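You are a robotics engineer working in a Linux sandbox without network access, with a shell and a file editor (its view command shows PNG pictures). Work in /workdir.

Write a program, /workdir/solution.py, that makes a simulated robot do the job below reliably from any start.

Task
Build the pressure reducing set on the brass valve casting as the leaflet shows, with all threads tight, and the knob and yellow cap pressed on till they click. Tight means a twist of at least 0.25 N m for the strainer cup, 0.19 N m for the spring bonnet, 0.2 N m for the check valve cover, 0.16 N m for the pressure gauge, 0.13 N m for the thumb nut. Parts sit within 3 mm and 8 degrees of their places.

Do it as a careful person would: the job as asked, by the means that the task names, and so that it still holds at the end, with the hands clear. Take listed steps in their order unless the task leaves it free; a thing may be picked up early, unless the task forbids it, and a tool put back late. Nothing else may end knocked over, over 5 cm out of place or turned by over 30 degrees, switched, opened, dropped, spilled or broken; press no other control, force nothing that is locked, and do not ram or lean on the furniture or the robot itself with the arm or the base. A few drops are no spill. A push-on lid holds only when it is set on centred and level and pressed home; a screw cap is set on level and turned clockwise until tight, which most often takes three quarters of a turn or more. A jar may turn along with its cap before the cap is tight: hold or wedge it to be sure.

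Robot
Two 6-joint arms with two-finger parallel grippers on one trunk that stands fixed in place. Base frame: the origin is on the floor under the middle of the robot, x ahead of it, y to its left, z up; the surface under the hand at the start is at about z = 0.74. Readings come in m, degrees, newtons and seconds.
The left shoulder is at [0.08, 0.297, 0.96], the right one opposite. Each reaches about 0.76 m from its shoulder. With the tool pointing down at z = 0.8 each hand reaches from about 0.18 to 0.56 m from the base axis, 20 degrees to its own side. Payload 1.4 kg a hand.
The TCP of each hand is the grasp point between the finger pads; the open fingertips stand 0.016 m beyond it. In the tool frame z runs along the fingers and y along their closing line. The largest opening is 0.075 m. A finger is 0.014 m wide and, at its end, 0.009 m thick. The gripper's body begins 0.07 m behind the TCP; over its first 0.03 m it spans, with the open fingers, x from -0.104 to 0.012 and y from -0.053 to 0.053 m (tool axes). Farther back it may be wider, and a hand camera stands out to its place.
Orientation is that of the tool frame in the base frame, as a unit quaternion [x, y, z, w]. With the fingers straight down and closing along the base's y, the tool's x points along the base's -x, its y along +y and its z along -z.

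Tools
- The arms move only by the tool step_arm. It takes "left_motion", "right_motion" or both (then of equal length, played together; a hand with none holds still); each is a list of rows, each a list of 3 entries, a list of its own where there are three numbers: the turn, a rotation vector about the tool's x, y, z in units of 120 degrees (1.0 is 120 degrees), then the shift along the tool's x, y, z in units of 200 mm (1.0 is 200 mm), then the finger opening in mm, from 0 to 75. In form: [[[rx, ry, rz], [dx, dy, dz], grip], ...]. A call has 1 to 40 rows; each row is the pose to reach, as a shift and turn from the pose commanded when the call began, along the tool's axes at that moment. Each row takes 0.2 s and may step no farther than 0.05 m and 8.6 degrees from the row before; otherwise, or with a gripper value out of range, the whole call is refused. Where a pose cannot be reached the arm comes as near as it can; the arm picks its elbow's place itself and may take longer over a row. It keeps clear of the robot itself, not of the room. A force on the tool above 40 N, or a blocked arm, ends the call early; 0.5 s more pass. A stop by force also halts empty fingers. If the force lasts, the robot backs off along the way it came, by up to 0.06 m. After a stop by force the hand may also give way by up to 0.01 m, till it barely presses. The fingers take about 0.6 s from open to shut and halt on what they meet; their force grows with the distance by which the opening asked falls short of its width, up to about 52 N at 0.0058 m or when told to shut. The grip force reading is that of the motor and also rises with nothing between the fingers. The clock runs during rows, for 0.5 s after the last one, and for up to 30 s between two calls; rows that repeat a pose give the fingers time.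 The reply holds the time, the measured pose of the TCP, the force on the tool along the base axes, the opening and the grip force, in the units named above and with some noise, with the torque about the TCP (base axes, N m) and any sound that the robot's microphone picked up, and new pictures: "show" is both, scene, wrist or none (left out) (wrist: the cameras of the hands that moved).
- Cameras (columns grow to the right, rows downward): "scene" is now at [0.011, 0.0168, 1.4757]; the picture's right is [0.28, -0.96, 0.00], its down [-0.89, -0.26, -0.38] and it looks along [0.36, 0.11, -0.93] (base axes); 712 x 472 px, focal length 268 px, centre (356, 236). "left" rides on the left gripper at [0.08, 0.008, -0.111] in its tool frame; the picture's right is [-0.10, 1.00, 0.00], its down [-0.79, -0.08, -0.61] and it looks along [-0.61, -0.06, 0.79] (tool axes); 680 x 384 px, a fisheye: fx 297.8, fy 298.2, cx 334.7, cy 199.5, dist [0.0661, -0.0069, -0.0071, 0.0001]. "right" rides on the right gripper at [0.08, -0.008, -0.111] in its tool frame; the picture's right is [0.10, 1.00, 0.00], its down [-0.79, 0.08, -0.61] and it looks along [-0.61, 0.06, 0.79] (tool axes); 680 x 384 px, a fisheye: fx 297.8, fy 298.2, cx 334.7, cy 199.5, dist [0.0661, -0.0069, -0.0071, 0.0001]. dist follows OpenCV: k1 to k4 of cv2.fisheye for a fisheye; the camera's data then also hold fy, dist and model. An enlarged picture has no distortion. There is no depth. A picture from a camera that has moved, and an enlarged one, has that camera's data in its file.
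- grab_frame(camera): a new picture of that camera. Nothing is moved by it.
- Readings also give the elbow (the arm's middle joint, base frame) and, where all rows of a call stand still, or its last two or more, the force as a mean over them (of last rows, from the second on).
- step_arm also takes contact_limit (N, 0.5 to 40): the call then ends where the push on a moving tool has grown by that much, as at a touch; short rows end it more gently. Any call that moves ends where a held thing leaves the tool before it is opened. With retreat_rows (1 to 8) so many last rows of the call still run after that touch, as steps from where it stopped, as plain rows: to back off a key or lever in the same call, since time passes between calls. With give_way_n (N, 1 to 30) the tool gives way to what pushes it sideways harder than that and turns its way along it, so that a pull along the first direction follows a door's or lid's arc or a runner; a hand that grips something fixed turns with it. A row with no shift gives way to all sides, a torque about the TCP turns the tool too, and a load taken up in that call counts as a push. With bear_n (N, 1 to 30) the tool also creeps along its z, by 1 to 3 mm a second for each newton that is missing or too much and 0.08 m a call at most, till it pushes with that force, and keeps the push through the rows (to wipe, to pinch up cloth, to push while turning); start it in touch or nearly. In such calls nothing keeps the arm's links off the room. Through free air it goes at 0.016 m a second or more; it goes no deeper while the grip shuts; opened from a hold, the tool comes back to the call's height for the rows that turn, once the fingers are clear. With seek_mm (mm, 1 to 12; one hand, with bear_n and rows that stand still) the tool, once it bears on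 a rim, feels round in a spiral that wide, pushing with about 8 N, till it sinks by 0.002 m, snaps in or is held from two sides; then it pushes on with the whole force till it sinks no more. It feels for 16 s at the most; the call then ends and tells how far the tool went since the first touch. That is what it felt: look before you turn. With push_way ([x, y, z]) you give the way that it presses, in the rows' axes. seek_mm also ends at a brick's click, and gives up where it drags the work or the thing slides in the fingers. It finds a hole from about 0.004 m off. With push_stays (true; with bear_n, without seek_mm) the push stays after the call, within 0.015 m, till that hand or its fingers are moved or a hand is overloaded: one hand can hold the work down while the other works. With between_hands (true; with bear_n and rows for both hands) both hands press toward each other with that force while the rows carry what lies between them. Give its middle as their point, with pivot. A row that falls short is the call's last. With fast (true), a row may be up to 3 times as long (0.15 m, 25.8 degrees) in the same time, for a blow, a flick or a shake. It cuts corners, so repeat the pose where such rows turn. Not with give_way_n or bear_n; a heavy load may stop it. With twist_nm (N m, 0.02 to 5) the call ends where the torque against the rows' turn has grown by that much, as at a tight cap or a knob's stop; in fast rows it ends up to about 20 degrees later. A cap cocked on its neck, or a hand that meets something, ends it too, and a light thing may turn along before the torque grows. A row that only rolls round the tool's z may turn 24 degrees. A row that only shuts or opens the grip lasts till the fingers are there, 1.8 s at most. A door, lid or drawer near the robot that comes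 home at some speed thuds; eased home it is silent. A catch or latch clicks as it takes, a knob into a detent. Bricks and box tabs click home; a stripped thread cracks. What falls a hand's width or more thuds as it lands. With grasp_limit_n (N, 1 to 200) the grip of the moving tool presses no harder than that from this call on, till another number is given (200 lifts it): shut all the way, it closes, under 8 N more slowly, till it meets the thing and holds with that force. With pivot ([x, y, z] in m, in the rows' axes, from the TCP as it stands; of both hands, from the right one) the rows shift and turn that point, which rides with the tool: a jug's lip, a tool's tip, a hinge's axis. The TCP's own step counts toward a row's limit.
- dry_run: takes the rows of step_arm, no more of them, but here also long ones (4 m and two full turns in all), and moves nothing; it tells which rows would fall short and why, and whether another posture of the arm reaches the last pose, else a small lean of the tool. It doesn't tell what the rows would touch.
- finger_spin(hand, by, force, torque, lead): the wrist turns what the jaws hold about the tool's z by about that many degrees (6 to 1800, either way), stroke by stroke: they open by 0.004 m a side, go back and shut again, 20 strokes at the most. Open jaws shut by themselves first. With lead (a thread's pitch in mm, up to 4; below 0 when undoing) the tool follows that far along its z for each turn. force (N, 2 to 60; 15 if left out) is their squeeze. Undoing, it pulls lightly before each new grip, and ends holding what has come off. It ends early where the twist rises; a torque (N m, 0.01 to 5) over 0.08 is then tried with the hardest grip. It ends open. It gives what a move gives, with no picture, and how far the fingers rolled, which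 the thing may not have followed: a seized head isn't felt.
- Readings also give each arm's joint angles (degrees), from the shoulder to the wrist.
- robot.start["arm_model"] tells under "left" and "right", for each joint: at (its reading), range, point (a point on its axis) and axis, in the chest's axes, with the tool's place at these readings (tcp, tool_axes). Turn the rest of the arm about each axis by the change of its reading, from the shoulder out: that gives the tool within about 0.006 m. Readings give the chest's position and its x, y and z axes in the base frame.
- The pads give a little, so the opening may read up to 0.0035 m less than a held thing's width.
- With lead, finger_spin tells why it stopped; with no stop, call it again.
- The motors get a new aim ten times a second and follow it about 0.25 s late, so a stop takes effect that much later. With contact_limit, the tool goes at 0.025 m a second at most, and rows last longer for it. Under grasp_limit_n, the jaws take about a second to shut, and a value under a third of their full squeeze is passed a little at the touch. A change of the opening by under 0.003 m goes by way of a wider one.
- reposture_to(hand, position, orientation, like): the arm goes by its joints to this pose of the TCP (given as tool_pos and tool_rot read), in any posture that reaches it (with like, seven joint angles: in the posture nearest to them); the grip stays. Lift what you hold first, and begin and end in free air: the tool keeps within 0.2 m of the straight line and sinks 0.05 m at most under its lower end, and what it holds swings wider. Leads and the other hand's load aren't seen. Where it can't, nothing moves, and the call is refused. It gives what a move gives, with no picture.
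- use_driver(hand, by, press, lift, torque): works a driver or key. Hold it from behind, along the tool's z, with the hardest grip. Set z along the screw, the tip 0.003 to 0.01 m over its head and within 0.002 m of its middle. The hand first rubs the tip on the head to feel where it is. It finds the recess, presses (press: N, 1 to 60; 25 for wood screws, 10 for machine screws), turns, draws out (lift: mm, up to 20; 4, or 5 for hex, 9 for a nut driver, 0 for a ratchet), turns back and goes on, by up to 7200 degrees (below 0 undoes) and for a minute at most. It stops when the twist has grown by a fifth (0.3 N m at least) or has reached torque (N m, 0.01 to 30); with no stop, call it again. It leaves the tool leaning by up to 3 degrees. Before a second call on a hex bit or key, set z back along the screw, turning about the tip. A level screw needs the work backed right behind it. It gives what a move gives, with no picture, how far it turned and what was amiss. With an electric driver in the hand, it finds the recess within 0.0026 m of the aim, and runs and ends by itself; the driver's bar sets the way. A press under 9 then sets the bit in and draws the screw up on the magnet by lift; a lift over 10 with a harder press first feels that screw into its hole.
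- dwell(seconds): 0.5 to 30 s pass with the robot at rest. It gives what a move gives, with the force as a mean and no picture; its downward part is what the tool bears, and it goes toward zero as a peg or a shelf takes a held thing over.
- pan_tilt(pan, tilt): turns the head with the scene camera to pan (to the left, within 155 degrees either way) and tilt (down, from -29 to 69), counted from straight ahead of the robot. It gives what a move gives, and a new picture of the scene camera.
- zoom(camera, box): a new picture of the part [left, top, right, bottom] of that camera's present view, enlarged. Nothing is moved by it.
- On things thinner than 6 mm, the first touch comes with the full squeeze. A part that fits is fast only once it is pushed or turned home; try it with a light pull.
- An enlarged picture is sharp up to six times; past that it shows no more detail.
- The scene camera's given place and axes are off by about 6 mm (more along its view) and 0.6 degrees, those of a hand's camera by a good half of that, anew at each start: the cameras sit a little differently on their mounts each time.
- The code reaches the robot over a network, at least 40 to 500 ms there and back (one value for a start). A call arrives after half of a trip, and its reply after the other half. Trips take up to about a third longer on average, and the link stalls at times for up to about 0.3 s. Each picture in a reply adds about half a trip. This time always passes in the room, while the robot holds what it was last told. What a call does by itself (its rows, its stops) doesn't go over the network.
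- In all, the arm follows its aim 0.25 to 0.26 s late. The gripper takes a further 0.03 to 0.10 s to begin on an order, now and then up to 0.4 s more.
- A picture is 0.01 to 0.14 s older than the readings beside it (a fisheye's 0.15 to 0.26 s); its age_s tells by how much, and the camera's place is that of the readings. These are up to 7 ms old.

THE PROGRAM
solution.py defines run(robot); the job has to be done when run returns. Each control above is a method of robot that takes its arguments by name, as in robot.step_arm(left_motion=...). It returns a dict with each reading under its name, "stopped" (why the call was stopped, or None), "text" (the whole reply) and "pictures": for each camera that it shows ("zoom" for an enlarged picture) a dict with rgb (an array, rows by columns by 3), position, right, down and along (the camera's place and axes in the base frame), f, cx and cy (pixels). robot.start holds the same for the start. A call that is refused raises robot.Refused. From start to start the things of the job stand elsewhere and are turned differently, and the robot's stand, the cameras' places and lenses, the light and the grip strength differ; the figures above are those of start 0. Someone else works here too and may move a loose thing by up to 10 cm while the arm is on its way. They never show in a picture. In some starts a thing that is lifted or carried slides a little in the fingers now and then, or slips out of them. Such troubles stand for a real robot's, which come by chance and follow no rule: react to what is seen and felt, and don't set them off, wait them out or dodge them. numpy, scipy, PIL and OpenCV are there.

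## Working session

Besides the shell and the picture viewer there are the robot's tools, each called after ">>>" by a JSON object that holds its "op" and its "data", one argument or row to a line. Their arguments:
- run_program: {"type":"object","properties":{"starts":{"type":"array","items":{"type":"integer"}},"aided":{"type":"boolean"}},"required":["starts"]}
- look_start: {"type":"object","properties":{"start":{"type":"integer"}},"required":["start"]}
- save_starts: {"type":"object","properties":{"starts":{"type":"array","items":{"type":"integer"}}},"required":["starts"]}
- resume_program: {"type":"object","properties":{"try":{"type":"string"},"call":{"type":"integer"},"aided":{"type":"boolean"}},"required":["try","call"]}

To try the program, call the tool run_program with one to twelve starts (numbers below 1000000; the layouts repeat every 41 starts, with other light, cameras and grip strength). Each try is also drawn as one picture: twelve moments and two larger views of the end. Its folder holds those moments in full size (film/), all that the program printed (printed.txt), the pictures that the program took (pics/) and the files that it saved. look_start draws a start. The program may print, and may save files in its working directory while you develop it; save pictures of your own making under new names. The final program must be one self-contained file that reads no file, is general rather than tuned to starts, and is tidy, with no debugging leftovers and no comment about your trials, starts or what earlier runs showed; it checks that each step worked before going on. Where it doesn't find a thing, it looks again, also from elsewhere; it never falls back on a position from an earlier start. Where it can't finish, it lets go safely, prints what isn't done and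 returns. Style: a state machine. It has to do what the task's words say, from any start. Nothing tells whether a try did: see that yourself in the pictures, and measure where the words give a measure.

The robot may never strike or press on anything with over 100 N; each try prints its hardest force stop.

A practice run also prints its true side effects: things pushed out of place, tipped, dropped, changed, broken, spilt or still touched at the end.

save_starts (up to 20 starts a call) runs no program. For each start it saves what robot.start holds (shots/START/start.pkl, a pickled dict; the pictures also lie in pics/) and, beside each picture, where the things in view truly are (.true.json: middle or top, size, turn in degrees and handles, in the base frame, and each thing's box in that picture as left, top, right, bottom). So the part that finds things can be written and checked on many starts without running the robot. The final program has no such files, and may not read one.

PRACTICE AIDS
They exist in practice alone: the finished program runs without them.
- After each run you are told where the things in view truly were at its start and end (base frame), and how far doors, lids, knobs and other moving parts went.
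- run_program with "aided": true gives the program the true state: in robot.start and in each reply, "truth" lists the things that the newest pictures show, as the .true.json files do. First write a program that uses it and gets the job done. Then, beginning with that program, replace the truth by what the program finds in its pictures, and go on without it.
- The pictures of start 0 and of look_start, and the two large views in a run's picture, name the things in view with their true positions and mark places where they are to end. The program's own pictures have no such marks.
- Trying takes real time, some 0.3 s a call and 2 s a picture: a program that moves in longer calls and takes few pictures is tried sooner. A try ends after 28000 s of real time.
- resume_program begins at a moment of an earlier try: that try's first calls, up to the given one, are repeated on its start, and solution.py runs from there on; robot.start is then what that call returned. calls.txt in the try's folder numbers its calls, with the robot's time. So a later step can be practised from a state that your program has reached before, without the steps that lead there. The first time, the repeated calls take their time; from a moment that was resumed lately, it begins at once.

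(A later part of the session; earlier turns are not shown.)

```bash
cd /workdir; cat src/e_kit.py src/f_hand.py src/g_plan.py
```

```text
# ---------------------------------------------------------------- the kit

MAT, WOOD, BRASS, BLACK, WHITE, GREY, STEEL, BLUE, GREEN, YELLOW, ORANGE, RED, CLEAR = range(13)
ALONG_X = rot([0, np.pi / 2, 0])


def ring(inner, outer, height, colour):
    return Lathe([(inner, 0, colour), (outer, 0), (outer, height), (inner, height)])


SHAPES = {
    "cup seal": ring(18, 21.5, 3.6, BLACK),
    "strainer mesh": Lathe([(9.3, 0, WHITE), (11.6, 0), (11.6, 5.3, GREY), (11.6, 54.7, WHITE), (11.6, 60),
                            (9.3, 60, BLACK)]),
    "strainer cup": Lathe([(18, 0, BLACK), (21.6, 0), (21.6, 14), (19.3, 14, CLEAR), (19.3, 55), (16.5, 61), (0, 61),
                           (0, 57), (15.5, 57), (15.5, 14, BLACK), (18, 14)]),
    "reducer cartridge": Lathe([(0, 0, BLUE), (11, 0), (11, 16), (6, 16, BRASS), (6, 31.7), (4.8, 33), (0, 33)]),
    "diaphragm": Lathe([(6.4, 0, BLACK), (18, 0), (18, 3), (10, 3, STEEL), (10, 12.3), (9, 13.2), (6.4, 13.2)]),
    "slip ring": ring(14.6, 17.9, 10, WHITE),
    "coil spring": ring(10.2, 13.2, 40, GREEN),
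    "spring plate": Lathe([(0, 0, BRASS), (9.2, 0), (9.2, 6), (13.6, 6), (13.6, 9), (6, 9), (6, 18), (5, 19), (0, 19)]),
    "spring bonnet": Lathe([(22.5, 0, BLACK), (25.3, 0), (25.3, 16.7), (23.5, 18.8), (18.3, 18.8), (18.3, 60.4),
                            (17, 62), (8, 62, BRASS), (8, 71.7), (6.8, 73), (0, 73), (0, 58, BLACK), (14.5, 58),
                            (14.5, 14), (22.5, 14)]),
    "setting knob": Lathe([(8.3, 0, GREEN), (17, 0), (17, 15.9), (15, 18), (0, 18), (0, 10), (8.3, 10)]),
    "fibre washer": ring(13.3, 16.5, 3.2, ORANGE),
    "check valve": Lathe([(0, 0, WHITE), (10, 0), (10, 22), (7, 22, GREY), (7, 35.4), (0, 35.4)]),
    "check valve cover": Lathe([(13.5, 0, BRASS), (16.5, 0), (16.5, 11.4), (15.5, 12.5), (10.9, 12.5), (10.9, 21),
                                (12.6, 21), (12.6, 26), (11.9, 27.4), (0, 27.4), (0, 23), (8, 23), (8, 10),
                                (13.5, 10)]),
    "pressure gauge": Lathe([(0, 0, BRASS), (6.6, 0), (6.6, 14), (9.6, 14), (9.6, 23, BLACK), (18.5, 23), (20.3, 24.2),
                             (20.3, 41), (18.4, 42, WHITE), (0, 42)]),
    "test point cap": Lathe([(5.9, 0, YELLOW), (7.6, 0), (8.1, 0.6), (8.1, 15.5), (7, 17), (0, 17), (0, 11),
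                             (4.85, 11), (4.85, 1.2)]),
    "thumb nut": Lathe([(3.5, 0, BRASS), (6, 0), (6, 4.8), (9.4, 4.8), (9.4, 13.8), (3.5, 13.8)]),
    "stop lever": Group(Block((-8.9, -7.4, 0), (-4.85, 7.4, 8), STEEL), Block((4.85, -7.4, 0), (8.9, 7.4, 8), STEEL),
                        Block((-4.85, -7.4, 0), (4.85, -3.5, 8), STEEL), Block((-4.85, 3.5, 0), (4.85, 7.4, 8), STEEL),
                        Block((8.9, -7.4, 4.5), (24, 7.4, 8), STEEL), Block((24, -8.3, 2), (55.5, 8.3, 11.5), RED)),
}

PORTS = {"stem": -113, "strainer": -57, "reducer": 3, "check": 57, "test": 88, "gauge": 122}


def port(name, *profile):
    return Lathe([(0, 14, BRASS), *profile]), (PORTS[name] * MM, 0, 0)


CASTING = Group(
    port("stem", (17, 14), (19.5, 25), (10, 39), (10, 47.3), (3, 47.3), (3, 64.3), (1.9, 65.4), (0, 65.4)),
    port("strainer", (19, 14), (22, 30), (22, 42.2), (17.4, 42.2), (17.4, 54.5), (16.5, 55.5), (13.8, 55.5),
         (12.5, 54.2), (12.5, 37), (0, 37)),
    port("reducer", (21, 14), (24, 30), (24, 53.6), (21.4, 53.6), (21.4, 64.3), (20.6, 65.2), (19.2, 65.2),
         (18.4, 64.2), (18.4, 53.4), (12.8, 53.4), (11.8, 52.4), (11.8, 37), (0, 37)),
    port("check", (14, 14), (16.3, 30), (16.3, 50), (12.9, 50), (12.9, 60.7), (12.1, 61.5), (11.4, 61.5), (10.3, 60.4),
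         (10.3, 37), (0, 37)),
    port("test", (8.4, 14), (8.4, 45), (4.6, 45), (4.6, 54.2), (3.6, 55.4), (0, 55.4)),
    port("gauge", (10.4, 14), (10.4, 51.5), (8.1, 51.5), (6.8, 50.4), (6.8, 37), (0, 37)),
    (Lathe([(0, 0, BRASS), (12.8, 0), (12.8, 13), (19.3, 13), (19.3, 25), (16.3, 25), (16.3, 299), (19.3, 299),
            (19.3, 311), (12.8, 311), (12.8, 324), (0, 324)]), (-0.161, 0, 0.0215), ALONG_X),
    *[Block((s - 10.3, -36, 0), (s + 10.3, 36, 6), BRASS) for s in (-57, 97)],
    Block((-117.4, -3.1, 47), (-108.6, 3.1, 55), BRASS), Block((-147, -4.3, 38), (-140, 4.3, 49), BRASS))


class Kind:
    """What is known of a part; heights are in mm above the casting's feet.

    seat: where its foot ends up. mouth: where its foot can first catch on something.
    start: where its foot is when it is let go, or when turning or pressing begins.
    tip: how far above its foot the fingertips hold it for fitting.
    plain: the share of its edges that must be met in a picture of it in its place. fix: how it is made fast.
    """

    def __init__(self, name, port, seat, start, mouth, tip, plain, fix=None, torque=0.0, pitch=1.5,
                 either_way=False, top_heavy=False):
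        self.name, self.shape, self.port, self.plain = name, SHAPES[name], PORTS[port] * MM, plain
        self.seat, self.start, self.mouth, self.tip = seat * MM, start * MM, mouth * MM, tip * MM
        self.fix, self.torque, self.pitch = fix, torque, pitch * MM
        self.round, self.either_way, self.top_heavy = isinstance(self.shape, Lathe), either_way, top_heavy
        self.seated = Solid(self.shape, [self.port, 0, self.seat], rot_z(np.pi))

    @cached_property
    def points(self):
        return skin_of(self.shape, 1.5 * MM)[0]

    @cached_property
    def colours(self):
        return skin_of(self.shape, 1.5 * MM)[2]

    @cached_property
    def height(self):
        return self.points[:, 2].max()

    @cached_property
    def diameter(self):
        return 2 * self.points[:, 1].max()

    @cached_property
    def lies(self):
        """The tilts at which the part can rest, upright first, each with how far off it may be let go."""
        tilts = np.arange(-1, 182) * DEG
        section = (self.points.mean(0) - self.points)[:, 1:]
        bends = np.diff(np.sign(np.diff(np.max(section @ [np.sin(tilts), np.cos(tilts)], 0))))
        lows, peaks = tilts[1:-1][bends > 0], tilts[1:-1][bends < 0]
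        slacks = [np.min(peaks[peaks > low] - low, initial=np.pi / 2) / 2 for low in lows]
        return [(low, 3 * DEG if self.top_heavy and not low else slack)
                for low, slack in zip(lows, slacks) if slack > 4 * DEG]


KINDS = {kind.name: kind for kind in (
    Kind("cup seal", "strainer", 42, 43, 55.5, 0, 0.7, either_way=True),
    Kind("strainer mesh", "strainer", 37, 38, 55.5, 38, 0.5, either_way=True),
    Kind("strainer cup", "strainer", 46, 50.5, 55.5, 36, 0.55, "screw", 0.25),
    Kind("reducer cartridge", "reducer", 37, 41, 53.5, 25, 0.65),
    Kind("diaphragm", "reducer", 53, 60, 70, 7, 0.76),
    Kind("slip ring", "reducer", 57, 58.5, 65, 5.5, 0.78, either_way=True),
    Kind("coil spring", "reducer", 57, 58, 68, 22, 0.43, either_way=True),
    Kind("spring plate", "reducer", 91, 91.5, 97, 12, 0.76),
    Kind("spring bonnet", "reducer", 53, 57.5, 65, 40, 0.6, "screw", 0.19),
    Kind("setting knob", "reducer", 115, 118, 126, 3, 0.6, "click"),
    Kind("fibre washer", "check", 49, 50.5, 61.5, 0, 0.8, either_way=True),
    Kind("check valve", "check", 37, 40, 61.5, 26, 0.55),
    Kind("check valve cover", "check", 53, 57.5, 61.5, 4, 0.55, "screw", 0.2),
    Kind("test point cap", "test", 44, 47, 55.4, 8, 0.6, "click"),
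    Kind("pressure gauge", "gauge", 40, 44.5, 51.5, 27, 0.6, "screw", 0.16, top_heavy=True),
    Kind("stop lever", "stem", 48, 49, 65.6, 1, 0.6),
    Kind("thumb nut", "stem", 56, 62, 65.6, 6, 0.6, "screw", 0.13, pitch=1.0))}


@lru_cache(maxsize=None)
def assembly(*names):
    """The casting with these parts in their places, as one shape."""
    pieces = CASTING.pieces + [piece for name in names for piece in KINDS[name].seated.pieces()]
    return Group(*[(piece.shape, piece.p, piece.R) for piece in pieces])


def peg(x, y, radius, height):
    return Solid(Lathe([(0, 0, WOOD), (radius, 0), (radius, height), (0, height)]), (x * MM, y * MM, 0))


PEGS = [peg(100, 140, 12, 10), peg(-38, 140, 19, 13), peg(-38, 70, 14, 10), peg(-38, -70, 14, 13),
        peg(30, 70, 14, 11), peg(100, -140, 11, 13),
        Solid(Block((-116, 14, 0), (-88, 26, 10), WOOD)), Solid(Block((-116, 62, 0), (-88, 69, 10), WOOD))]
SOCKETS = {name: Solid(SHAPES[name], np.array(place) * MM, rot_z(np.pi / 2)) for name, place in (
    ("strainer mesh", (100, 140, 10)), ("cup seal", (-38, 140, 10)), ("diaphragm", (-38, 70, 10)),
    ("fibre washer", (-38, -70, 10)), ("stop lever", (-102, 20, 6)))}
LEAFLET = Hull([(x, y, z) for x, z in ((-4, 0), (-4, 6), (120, 275), (170, 275), (170, 0)) for y in (-218, 218)])
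BODY = Solid(Hull(list(itertools.product((-100, 160), (-450, 450), (735, 860)))))


# ---------------------------------------------------------------- the gripper

FINGERTIP = 16.5 * MM
FINGER_OUTLINE = np.array([[(5.4, 6.5, -3.2), (5.4, 3.3, 14.8)], [(5.4, 0, 14.8), (-5.0, 0, 14.8)],
                           [(-5.0, 0, 14.8), (-23.2, 0.5, -3.2)]]) * MM


def finger(side):
    """One finger in the tool frame, with its pad on the plane y = 0."""
    levels = [(15.5, -5.2, 3.4), (-5, -25, 7), (-36, -56, 22), (-50, -92, 28), (-62, -92, 28)]
    return Group(*[Hull([(x, side * y, z) for z, back, thick in pair for x in (5.6, back) for y in (0, thick)])
                   for pair in zip(levels, levels[1:])])


FINGERS = {side: finger(side) for side in (-1, 1)}
PALM = Hull(list(itertools.product((-107, 15), (-56, 56), (-102, -60))))


def fingers_at(p, R, width):
    """The fingers' pieces for a tool pose and an opening in mm."""
    return [Solid(piece.shape, p + R[:, 1] * side * width * MM / 2, R)
            for side, group in FINGERS.items() for piece in group.pieces]


def find_mount(view, width):
    """The camera's true place in the tool frame, from a picture of the open fingers in that frame."""
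    share = np.linspace(0.12, 0.88, 14)[:, None]
    line = np.concatenate([a + share * (b - a) for a, b in FINGER_OUTLINE]) + [0, width * MM / 2, 0]
    along = np.repeat(unit(FINGER_OUTLINE[:, 1] - FINGER_OUTLINE[:, 0]), len(share), 0)
    image, pixels = tone(view, 2.0), []
    shifts = np.stack(np.meshgrid(*[np.arange(-70, 71, 2)] * 2), -1).reshape(-1, 1, 2)
    for mirror in ([1, 1, 1], [1, -1, 1]):
        guess = view.project(line * mirror)
        normals = 2 * unit(view.project((line + 1e-4 * along) * mirror) - guess)[:, ::-1] * [1, -1]
        contrast = norm(sample(image, guess + shifts + normals) - sample(image, guess + shifts - normals))
        pixels.append(guess + shifts[np.minimum(contrast, 1.2).mean(1).argmax()])
    points, tangents = (np.r_[v, v * [1, -1, 1]] for v in (line, along))
    p = gauss_newton(lambda p: (view.posed(p, view.R).project(points) - np.concatenate(pixels)).ravel(),
                     view.p, np.full(3, 1e-5))[0]
    p, met, _ = fit_edges(lambda _: [(lambda p: (view.posed(p, view.R), points), tangents, None)],
                          p, [4 * MM] * 3, np.array([1, 0.6, 0.4]) * MM)
    return p if met > 0.6 and norm(p - view.p) < 14 * MM else None


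# ---------------------------------------------------------------- room for the gripper

FINGER_BULK = np.array([(-62, -94, 30), (-50, -94, 30), (-36, -58, 23), (-5, -26, 9), (16.5, -5.4, 5)])


def box_outline(low, high, spacing):
    return Block(low, high, BLACK).skin(spacing * MM)[0]


HAND_BULK = np.concatenate([box_outline((-107, -56, -102), (15, 56, -60), 7),
                            box_outline((-80, -36, -180), (-8, 36, -102), 9),
                            box_outline((15, -26, -140), (100, 26, -103), 8)])


@lru_cache(maxsize=64)
def gripper_cloud(shut, opened):
    """Points in the tool frame that cover the gripper while it shuts; the openings are in mm."""
    points = []
    for z in np.r_[16.5:-8:-2.5, -10:-62:-6]:
        back, thick = (np.interp(z, FINGER_BULK[:, 0], FINGER_BULK[:, k]) for k in (1, 2))
        spacing, inner, outer = 3 if z > -8 else 7, shut / 2, opened / 2 + thick
        xs, ys = (np.linspace(a, b, int((b - a) / spacing) + 2) for a, b in ((back, 5.6), (inner, outer)))
        points += [(x, side * y, z) for x in xs for y in ys for side in (-1, 1)
                   if z > 16 or x in (back, 5.6) or y in (inner, outer)]
    return np.r_[np.array(points) * MM, HAND_BULK]


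def placed(cloud, p, R):
    """A cloud of points at each of several poses."""
    return p[..., None, :] + cloud @ np.swapaxes(R, -1, -2)


def cells_of(points):
    cells = np.rint((points[..., :2] - MAP_ORIGIN) / MM).astype(np.int32)
    return np.clip(cells[..., 0], 0, MAP_SHAPE[0] - 1), np.clip(cells[..., 1], 0, MAP_SHAPE[1] - 1)


class Terrain:
    """The heights of everything on the bench; the gripper always comes from above."""

    MARGINS = np.array([1.5, 3, 6, 10]) * MM

    def __init__(self, floor, solids):
        self.floor, self.things, self.levels = floor, np.zeros(MAP_SHAPE, np.float32), {}
        for solid in solids:
            points = solid.skin(1.5 * MM)[0]
            np.maximum.at(self.things, cells_of(points), points[:, 2].astype(np.float32))

    def overlap(self, points, margin):
        """How far each cloud of points would have to rise to keep a margin from things."""
        if margin not in self.levels:
            reach = int(margin / MM + 0.6)
            level = np.maximum(self.floor, self.things + np.float32(0.7 * margin))
            level = cv2.dilate(level, np.ones((2 * round(0.42 * reach) + 1,) * 2, np.uint8))
            self.levels[margin] = cv2.dilate(level, cv2.getStructuringElement(cv2.MORPH_CROSS, (3, 3)),
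                                             iterations=reach - round(0.42 * reach))
        return np.max(self.levels[margin][cells_of(points)] - points[..., 2], -1)

    def crowding(self, points):
        """The cost of a cloud's nearness to things; endless where it would touch them."""
        cost = np.inf
        for margin, lower in zip(self.MARGINS, (6, 2.5, 0.6, 0)):
            if self.overlap(points, margin) > 0.6 * MM:
                break
            cost = lower
        return cost


def best_first(nodes, limit=40.0):
    """Yields options by rising cost from (cost, node) pairs.

    A node that can be called is only worked out when its turn comes; it gives more such pairs,
    whose costs add to its own.
    """
    heap, count, spent = [], itertools.count(), 0.0
    while True:
        for cost, node in nodes:
            if spent + cost < limit:
                heapq.heappush(heap, (spent + cost, next(count), node))
        if not heap:
            return
        spent, _, node = heapq.heappop(heap)
        nodes = node() if callable(node) else ()
        if not callable(node):
            node.cost = spent
            yield node


LEAN_LIMITS = (-48 * DEG, 36 * DEG)


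def tool_turn(yaw, lean=0.0):
    """The tool pointing down; a lean below zero lowers its camera side."""
    return rot_z(yaw) @ rot([0, lean, 0]) @ DOWN


def pinched(kind, lean, point, depth):
    """A part's skin in the tool frame, with this point of it between the pads at this depth from the fingertips."""
    return (kind.points - point) @ tool_turn(0, lean) + UP * (FINGERTIP - depth)


def pad_contact(kind, lean, point, depth):
    """The width at which the pads meet a part, and the length along which they touch it."""
    local = pinched(kind, lean, point, depth)
    back = np.interp(local[:, 2] / MM, FINGER_BULK[:, 0], FINGER_BULK[:, 1]) * MM
    between = kind.points[(local[:, 2] < FINGERTIP) & (local[:, 0] < 5.4 * MM) & (local[:, 0] > back)]
    if not len(between):
        return 0.0, 0.0
    half = np.abs(between[:, 1]).max()
    touched = between[np.abs(between[:, 1]) > half - 0.3 * MM]
    if kind.round:
        touched = touched[np.abs(touched[:, 0]) < 2 * MM]
    return 2 * half, np.ptp(touched[:, 2]) if len(touched) else 0.0


@lru_cache(maxsize=None)
def pinches(kind, lean, final):
    """Ways to hold a part with the tool leaning against its axis: (cost, point, depth, width)."""
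    if not kind.round:
        depth = (4 - 5 * abs(np.sin(lean)) * final) * MM
        options = [(np.array([x, 0, 5]) * MM, depth, cost) for x, cost in ((30, 0), (0, 9 if final else 1))]
    elif final:
        options = [(UP * (kind.tip + 2 * MM), 2 * MM, 0)]
    else:
        options = [(UP * h, depth, abs(h - kind.height / 2) / (20 * MM))
                   for h in np.arange(2 * MM, kind.height, 2 * MM) for depth in np.array([2, 5, 9]) * MM]
    found = []
    for point, depth, cost in options:
        width, length = pad_contact(kind, lean, point, depth)
        if not final:
            near = [pad_contact(kind, lean, point + UP * along * MM, depth + deeper * MM)[0]
                    for along, deeper in ((-3, 0), (3, 0), (0, 2))]
            cost += 3 * np.exp(-length / (5 * MM)) + 3 * (np.ptp([width, *near]) > 2 * MM)
        if final or length > 1.5 * MM:
            found.append((cost + 0.5 * (depth < 3 * MM), point, depth, width))
    kept, tips = [], []
    for cost, point, depth, width in sorted(found, key=lambda option: option[0]):
        tip = point + depth * tool_turn(0, lean)[:, 2]
        if (all(norm(point - other[1]) > min(5 * MM, kind.height / 5) or depth != other[2] for other in kept)
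                and all(norm(tip - other) > 1.5 * MM for other in tips)):
            kept.append((cost, point, depth, width))
            tips.append(tip)
    return kept[:12]


def lean_of(held):
    """The tool's lean against the axis of a part that is given in the tool's frame."""
    return np.arctan2(held.axis[0], -held.axis[2])


def fitting_holds(kind, leans=(0, 10, -10, 20, -20)):
    """The ways to hold a part for fitting: their costs, and the part in the tool's frame."""
    holds = []
    for yaw, lean in [(0, 0)] if kind.round else itertools.product((0, 180), leans):
        R, (_, point, depth, _) = tool_turn(yaw * DEG, lean * DEG), pinches(kind, lean * DEG, True)[0]
        hold = Solid(kind.shape).relative(point - R[:, 2] * (FINGERTIP - depth), R)
        holds.append((yaw / 60 + abs(lean) / 3, hold))
    return holds


def fitting_width(kind):
    return round(pinches(kind, 0.0, True)[0][3] / MM)


class Stance:
    """A hand's pose in taking or leaving a part, with the openings in mm."""

    def __init__(self, arm, p, R, width, opening, lean=0.0):
        self.arm, self.p, self.R, self.width, self.opening, self.lean = arm, p, R, width, opening, lean
        self.cost = 0.0


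def strain(arm, p, R):
    """The cost of poses near the end of an arm's reach, or with the wrist rolled far."""
    q = inverse(arm.hand, p, R) - arm.model.x[:6]
    room = joint_room(q)
    return np.where(room > 0.7 * DEG, 3 * np.exp(-np.abs(room) / (4 * DEG)) + 0.3 * np.abs(q[..., 5]), np.inf)


def pitch_of(R):
    return np.arctan2(R[..., 2, 0], -R[..., 2, 2])


def blocked_view(terrain, arm, p, R, target):
    """Whether something stands between the hand's camera and a point."""
    eye = p + R @ arm.mount_p
    sight = target + (eye - target)[..., None, :] * np.linspace(0.1, 0.9, 24)[:, None]
    return terrain.overlap(sight, 6 * MM) > 0


class GraspSearch:
    """The ways to take one part where it lies."""

    def __init__(self, kind, part, terrain):
        self.kind, self.part, self.terrain = kind, part, terrain
        self.own = Terrain(np.float32(0), [part])

    def at_lean(self, arms, lean, later=None):
        """Grasps with the tool at this lean against the part's axis.

        later is the tool's pitch when it puts the part down; without one, the grasps are for fitting.
        """
        R = self.part.R @ np.array([tool_turn(turn, lean) for turn in
                                    np.arange(0, 360, 7.5 if self.kind.round else 180) * DEG])
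        pitch = pitch_of(R)
        sound = (np.abs(R[:, 2, 1]) < 0.3) & (pitch > LEAN_LIMITS[0] - 3 * DEG) & (pitch < LEAN_LIMITS[1] + 3 * DEG)
        R, tilt = R[sound], np.abs(pitch[sound]) / (30 * DEG) + 5 * np.abs(R[sound, 2, 1])
        for cost, point, depth, width in pinches(self.kind, lean, later is None) if sound.any() else ():
            if later is not None:
                lowest = [np.min(cloud @ tool_turn(0, later)[2]) for cloud in
                          (pinched(self.kind, lean, point, depth), gripper_cloud(0, 0))]
                cost += max(lowest[0] - lowest[1] - MM, 0) / MM
            p = self.part.at(point) - R[:, :, 2] * (FINGERTIP - depth)
            for arm in arms:
                costs = cost + tilt + strain(arm, p, R)
                costs += 2 * blocked_view(self.terrain, arm, p + UP * 0.04, R, self.part.middle + UP * 5 * MM)
                for k in np.flatnonzero(np.isfinite(costs)):
                    yield costs[k], partial(self.openings, arm, p[k], R[k], round(width / MM), lean)

    def openings(self, arm, p, R, width, lean):
        for opening in {min(w, 74) for w in (width + 8, width + 16, max(width + 8, round(self.kind.diameter / MM) + 14))}:
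            cost = self.terrain.crowding(placed(gripper_cloud(width, opening), p, R))
            if np.isfinite(cost):
                cost += self.own.crowding(placed(gripper_cloud(opening, opening), p, R)) / 2
                yield cost + opening * 1e-3, Stance(arm, p, R, width, opening, lean)

    def for_fitting(self, arm, hold):
        """Grasps, the best first, that give this hold of the part."""
        grasps = best_first(self.at_lean([arm], round(lean_of(hold), 3)), 7)
        return (grasp for grasp in grasps if self.kind.round or (grasp.R @ hold.R)[:, 0] @ self.part.R[:, 0] > 0)

    def for_turning(self, arms, lie):
        """Grasps, the best first, from which the part can be put down in this one of its lies."""
        nodes, (tilt, slack) = [], self.kind.lies[lie]
        for lean in np.arange(-180, 180, 6) * DEG:
            pitch, rest = rest_pitch(self.kind, lean, tilt)
            if rest <= slack + 0.1 * DEG:
                nodes.append((rest / (4 * DEG) + abs(pitch) / (12 * DEG), partial(self.at_lean, arms, lean, pitch)))
        if self.kind.round and max(abs(np.cos(tilt)), abs(self.part.axis[2])) < 0.3 and self.kind.height < 66 * MM:
            nodes.append((12, partial(self.by_ends, arms)))
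        return best_first(nodes, 30)

    def by_ends(self, arms):
        """Grasps of a round part on its side, with a finger at each end."""
        part, width = self.part, round(self.kind.height / MM)
        for side, pitch, aside in itertools.product((-1, 1), np.radians([0, 15, -15, 30, -30]), (0, 3 * MM)):
            R = tool_turn(azimuth(part.axis) + side * np.pi / 2, pitch)
            R = rot_between(R[:, 1], -side * part.axis) @ R
            p = part.middle - R[:, 2] * (FINGERTIP - 0.2 * self.kind.diameter) - R[:, 0] * aside
            for arm in arms:
                yield (abs(pitch) / (15 * DEG) + aside / (2 * MM) + strain(arm, p, R),
                       partial(self.openings, arm, p, R, width, np.pi / 2))


def rest_pitch(kind, lean, tilt):
    """The tool's pitch for putting down, to rest at this tilt, a part held at this lean; and how far it then tips."""
    wishes = wrap(lean + np.array([-1, 1]) * tilt)
    pitches = np.clip(wishes, LEAN_LIMITS[0], LEAN_LIMITS[1] + 6 * DEG * kind.top_heavy)
    best = np.argmin(np.abs(wishes - pitches) + 0.01 * np.abs(pitches))
    return pitches[best], abs(wishes[best] - pitches[best])


def places(kind, arm, held, width, lie, terrain, spots, afterwards=lambda p, R: 0):
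    """The ways to put down what a hand holds; afterwards gives the cost of the part's resting poses."""
    pitch = 0 if abs(held.axis[1]) > 0.7 else rest_pitch(kind, lean_of(held), kind.lies[lie][0])[0]
    R = np.array([tool_turn(yaw, pitch) for yaw in np.arange(0, 360, 15) * DEG])
    cloud = np.r_[gripper_cloud(round(width), min(round(width) + 12, 75)), held.skin(3 * MM)[0]]

    def crowding(p, R):
        yield 2 * terrain.crowding(placed(cloud, p, R)), Stance(arm, p, R, width, min(width + 12, OPEN))

    for cost, spot in spots[arm.hand]:
        p = spot - (R @ held.middle) * [1, 1, 0] - UP * np.min(cloud @ R[0, 2])
        for k, total in enumerate(cost + strain(arm, p, R) + afterwards(p + R @ held.p, R @ held.R)):
            yield total, partial(crowding, p[k], R[k])
```

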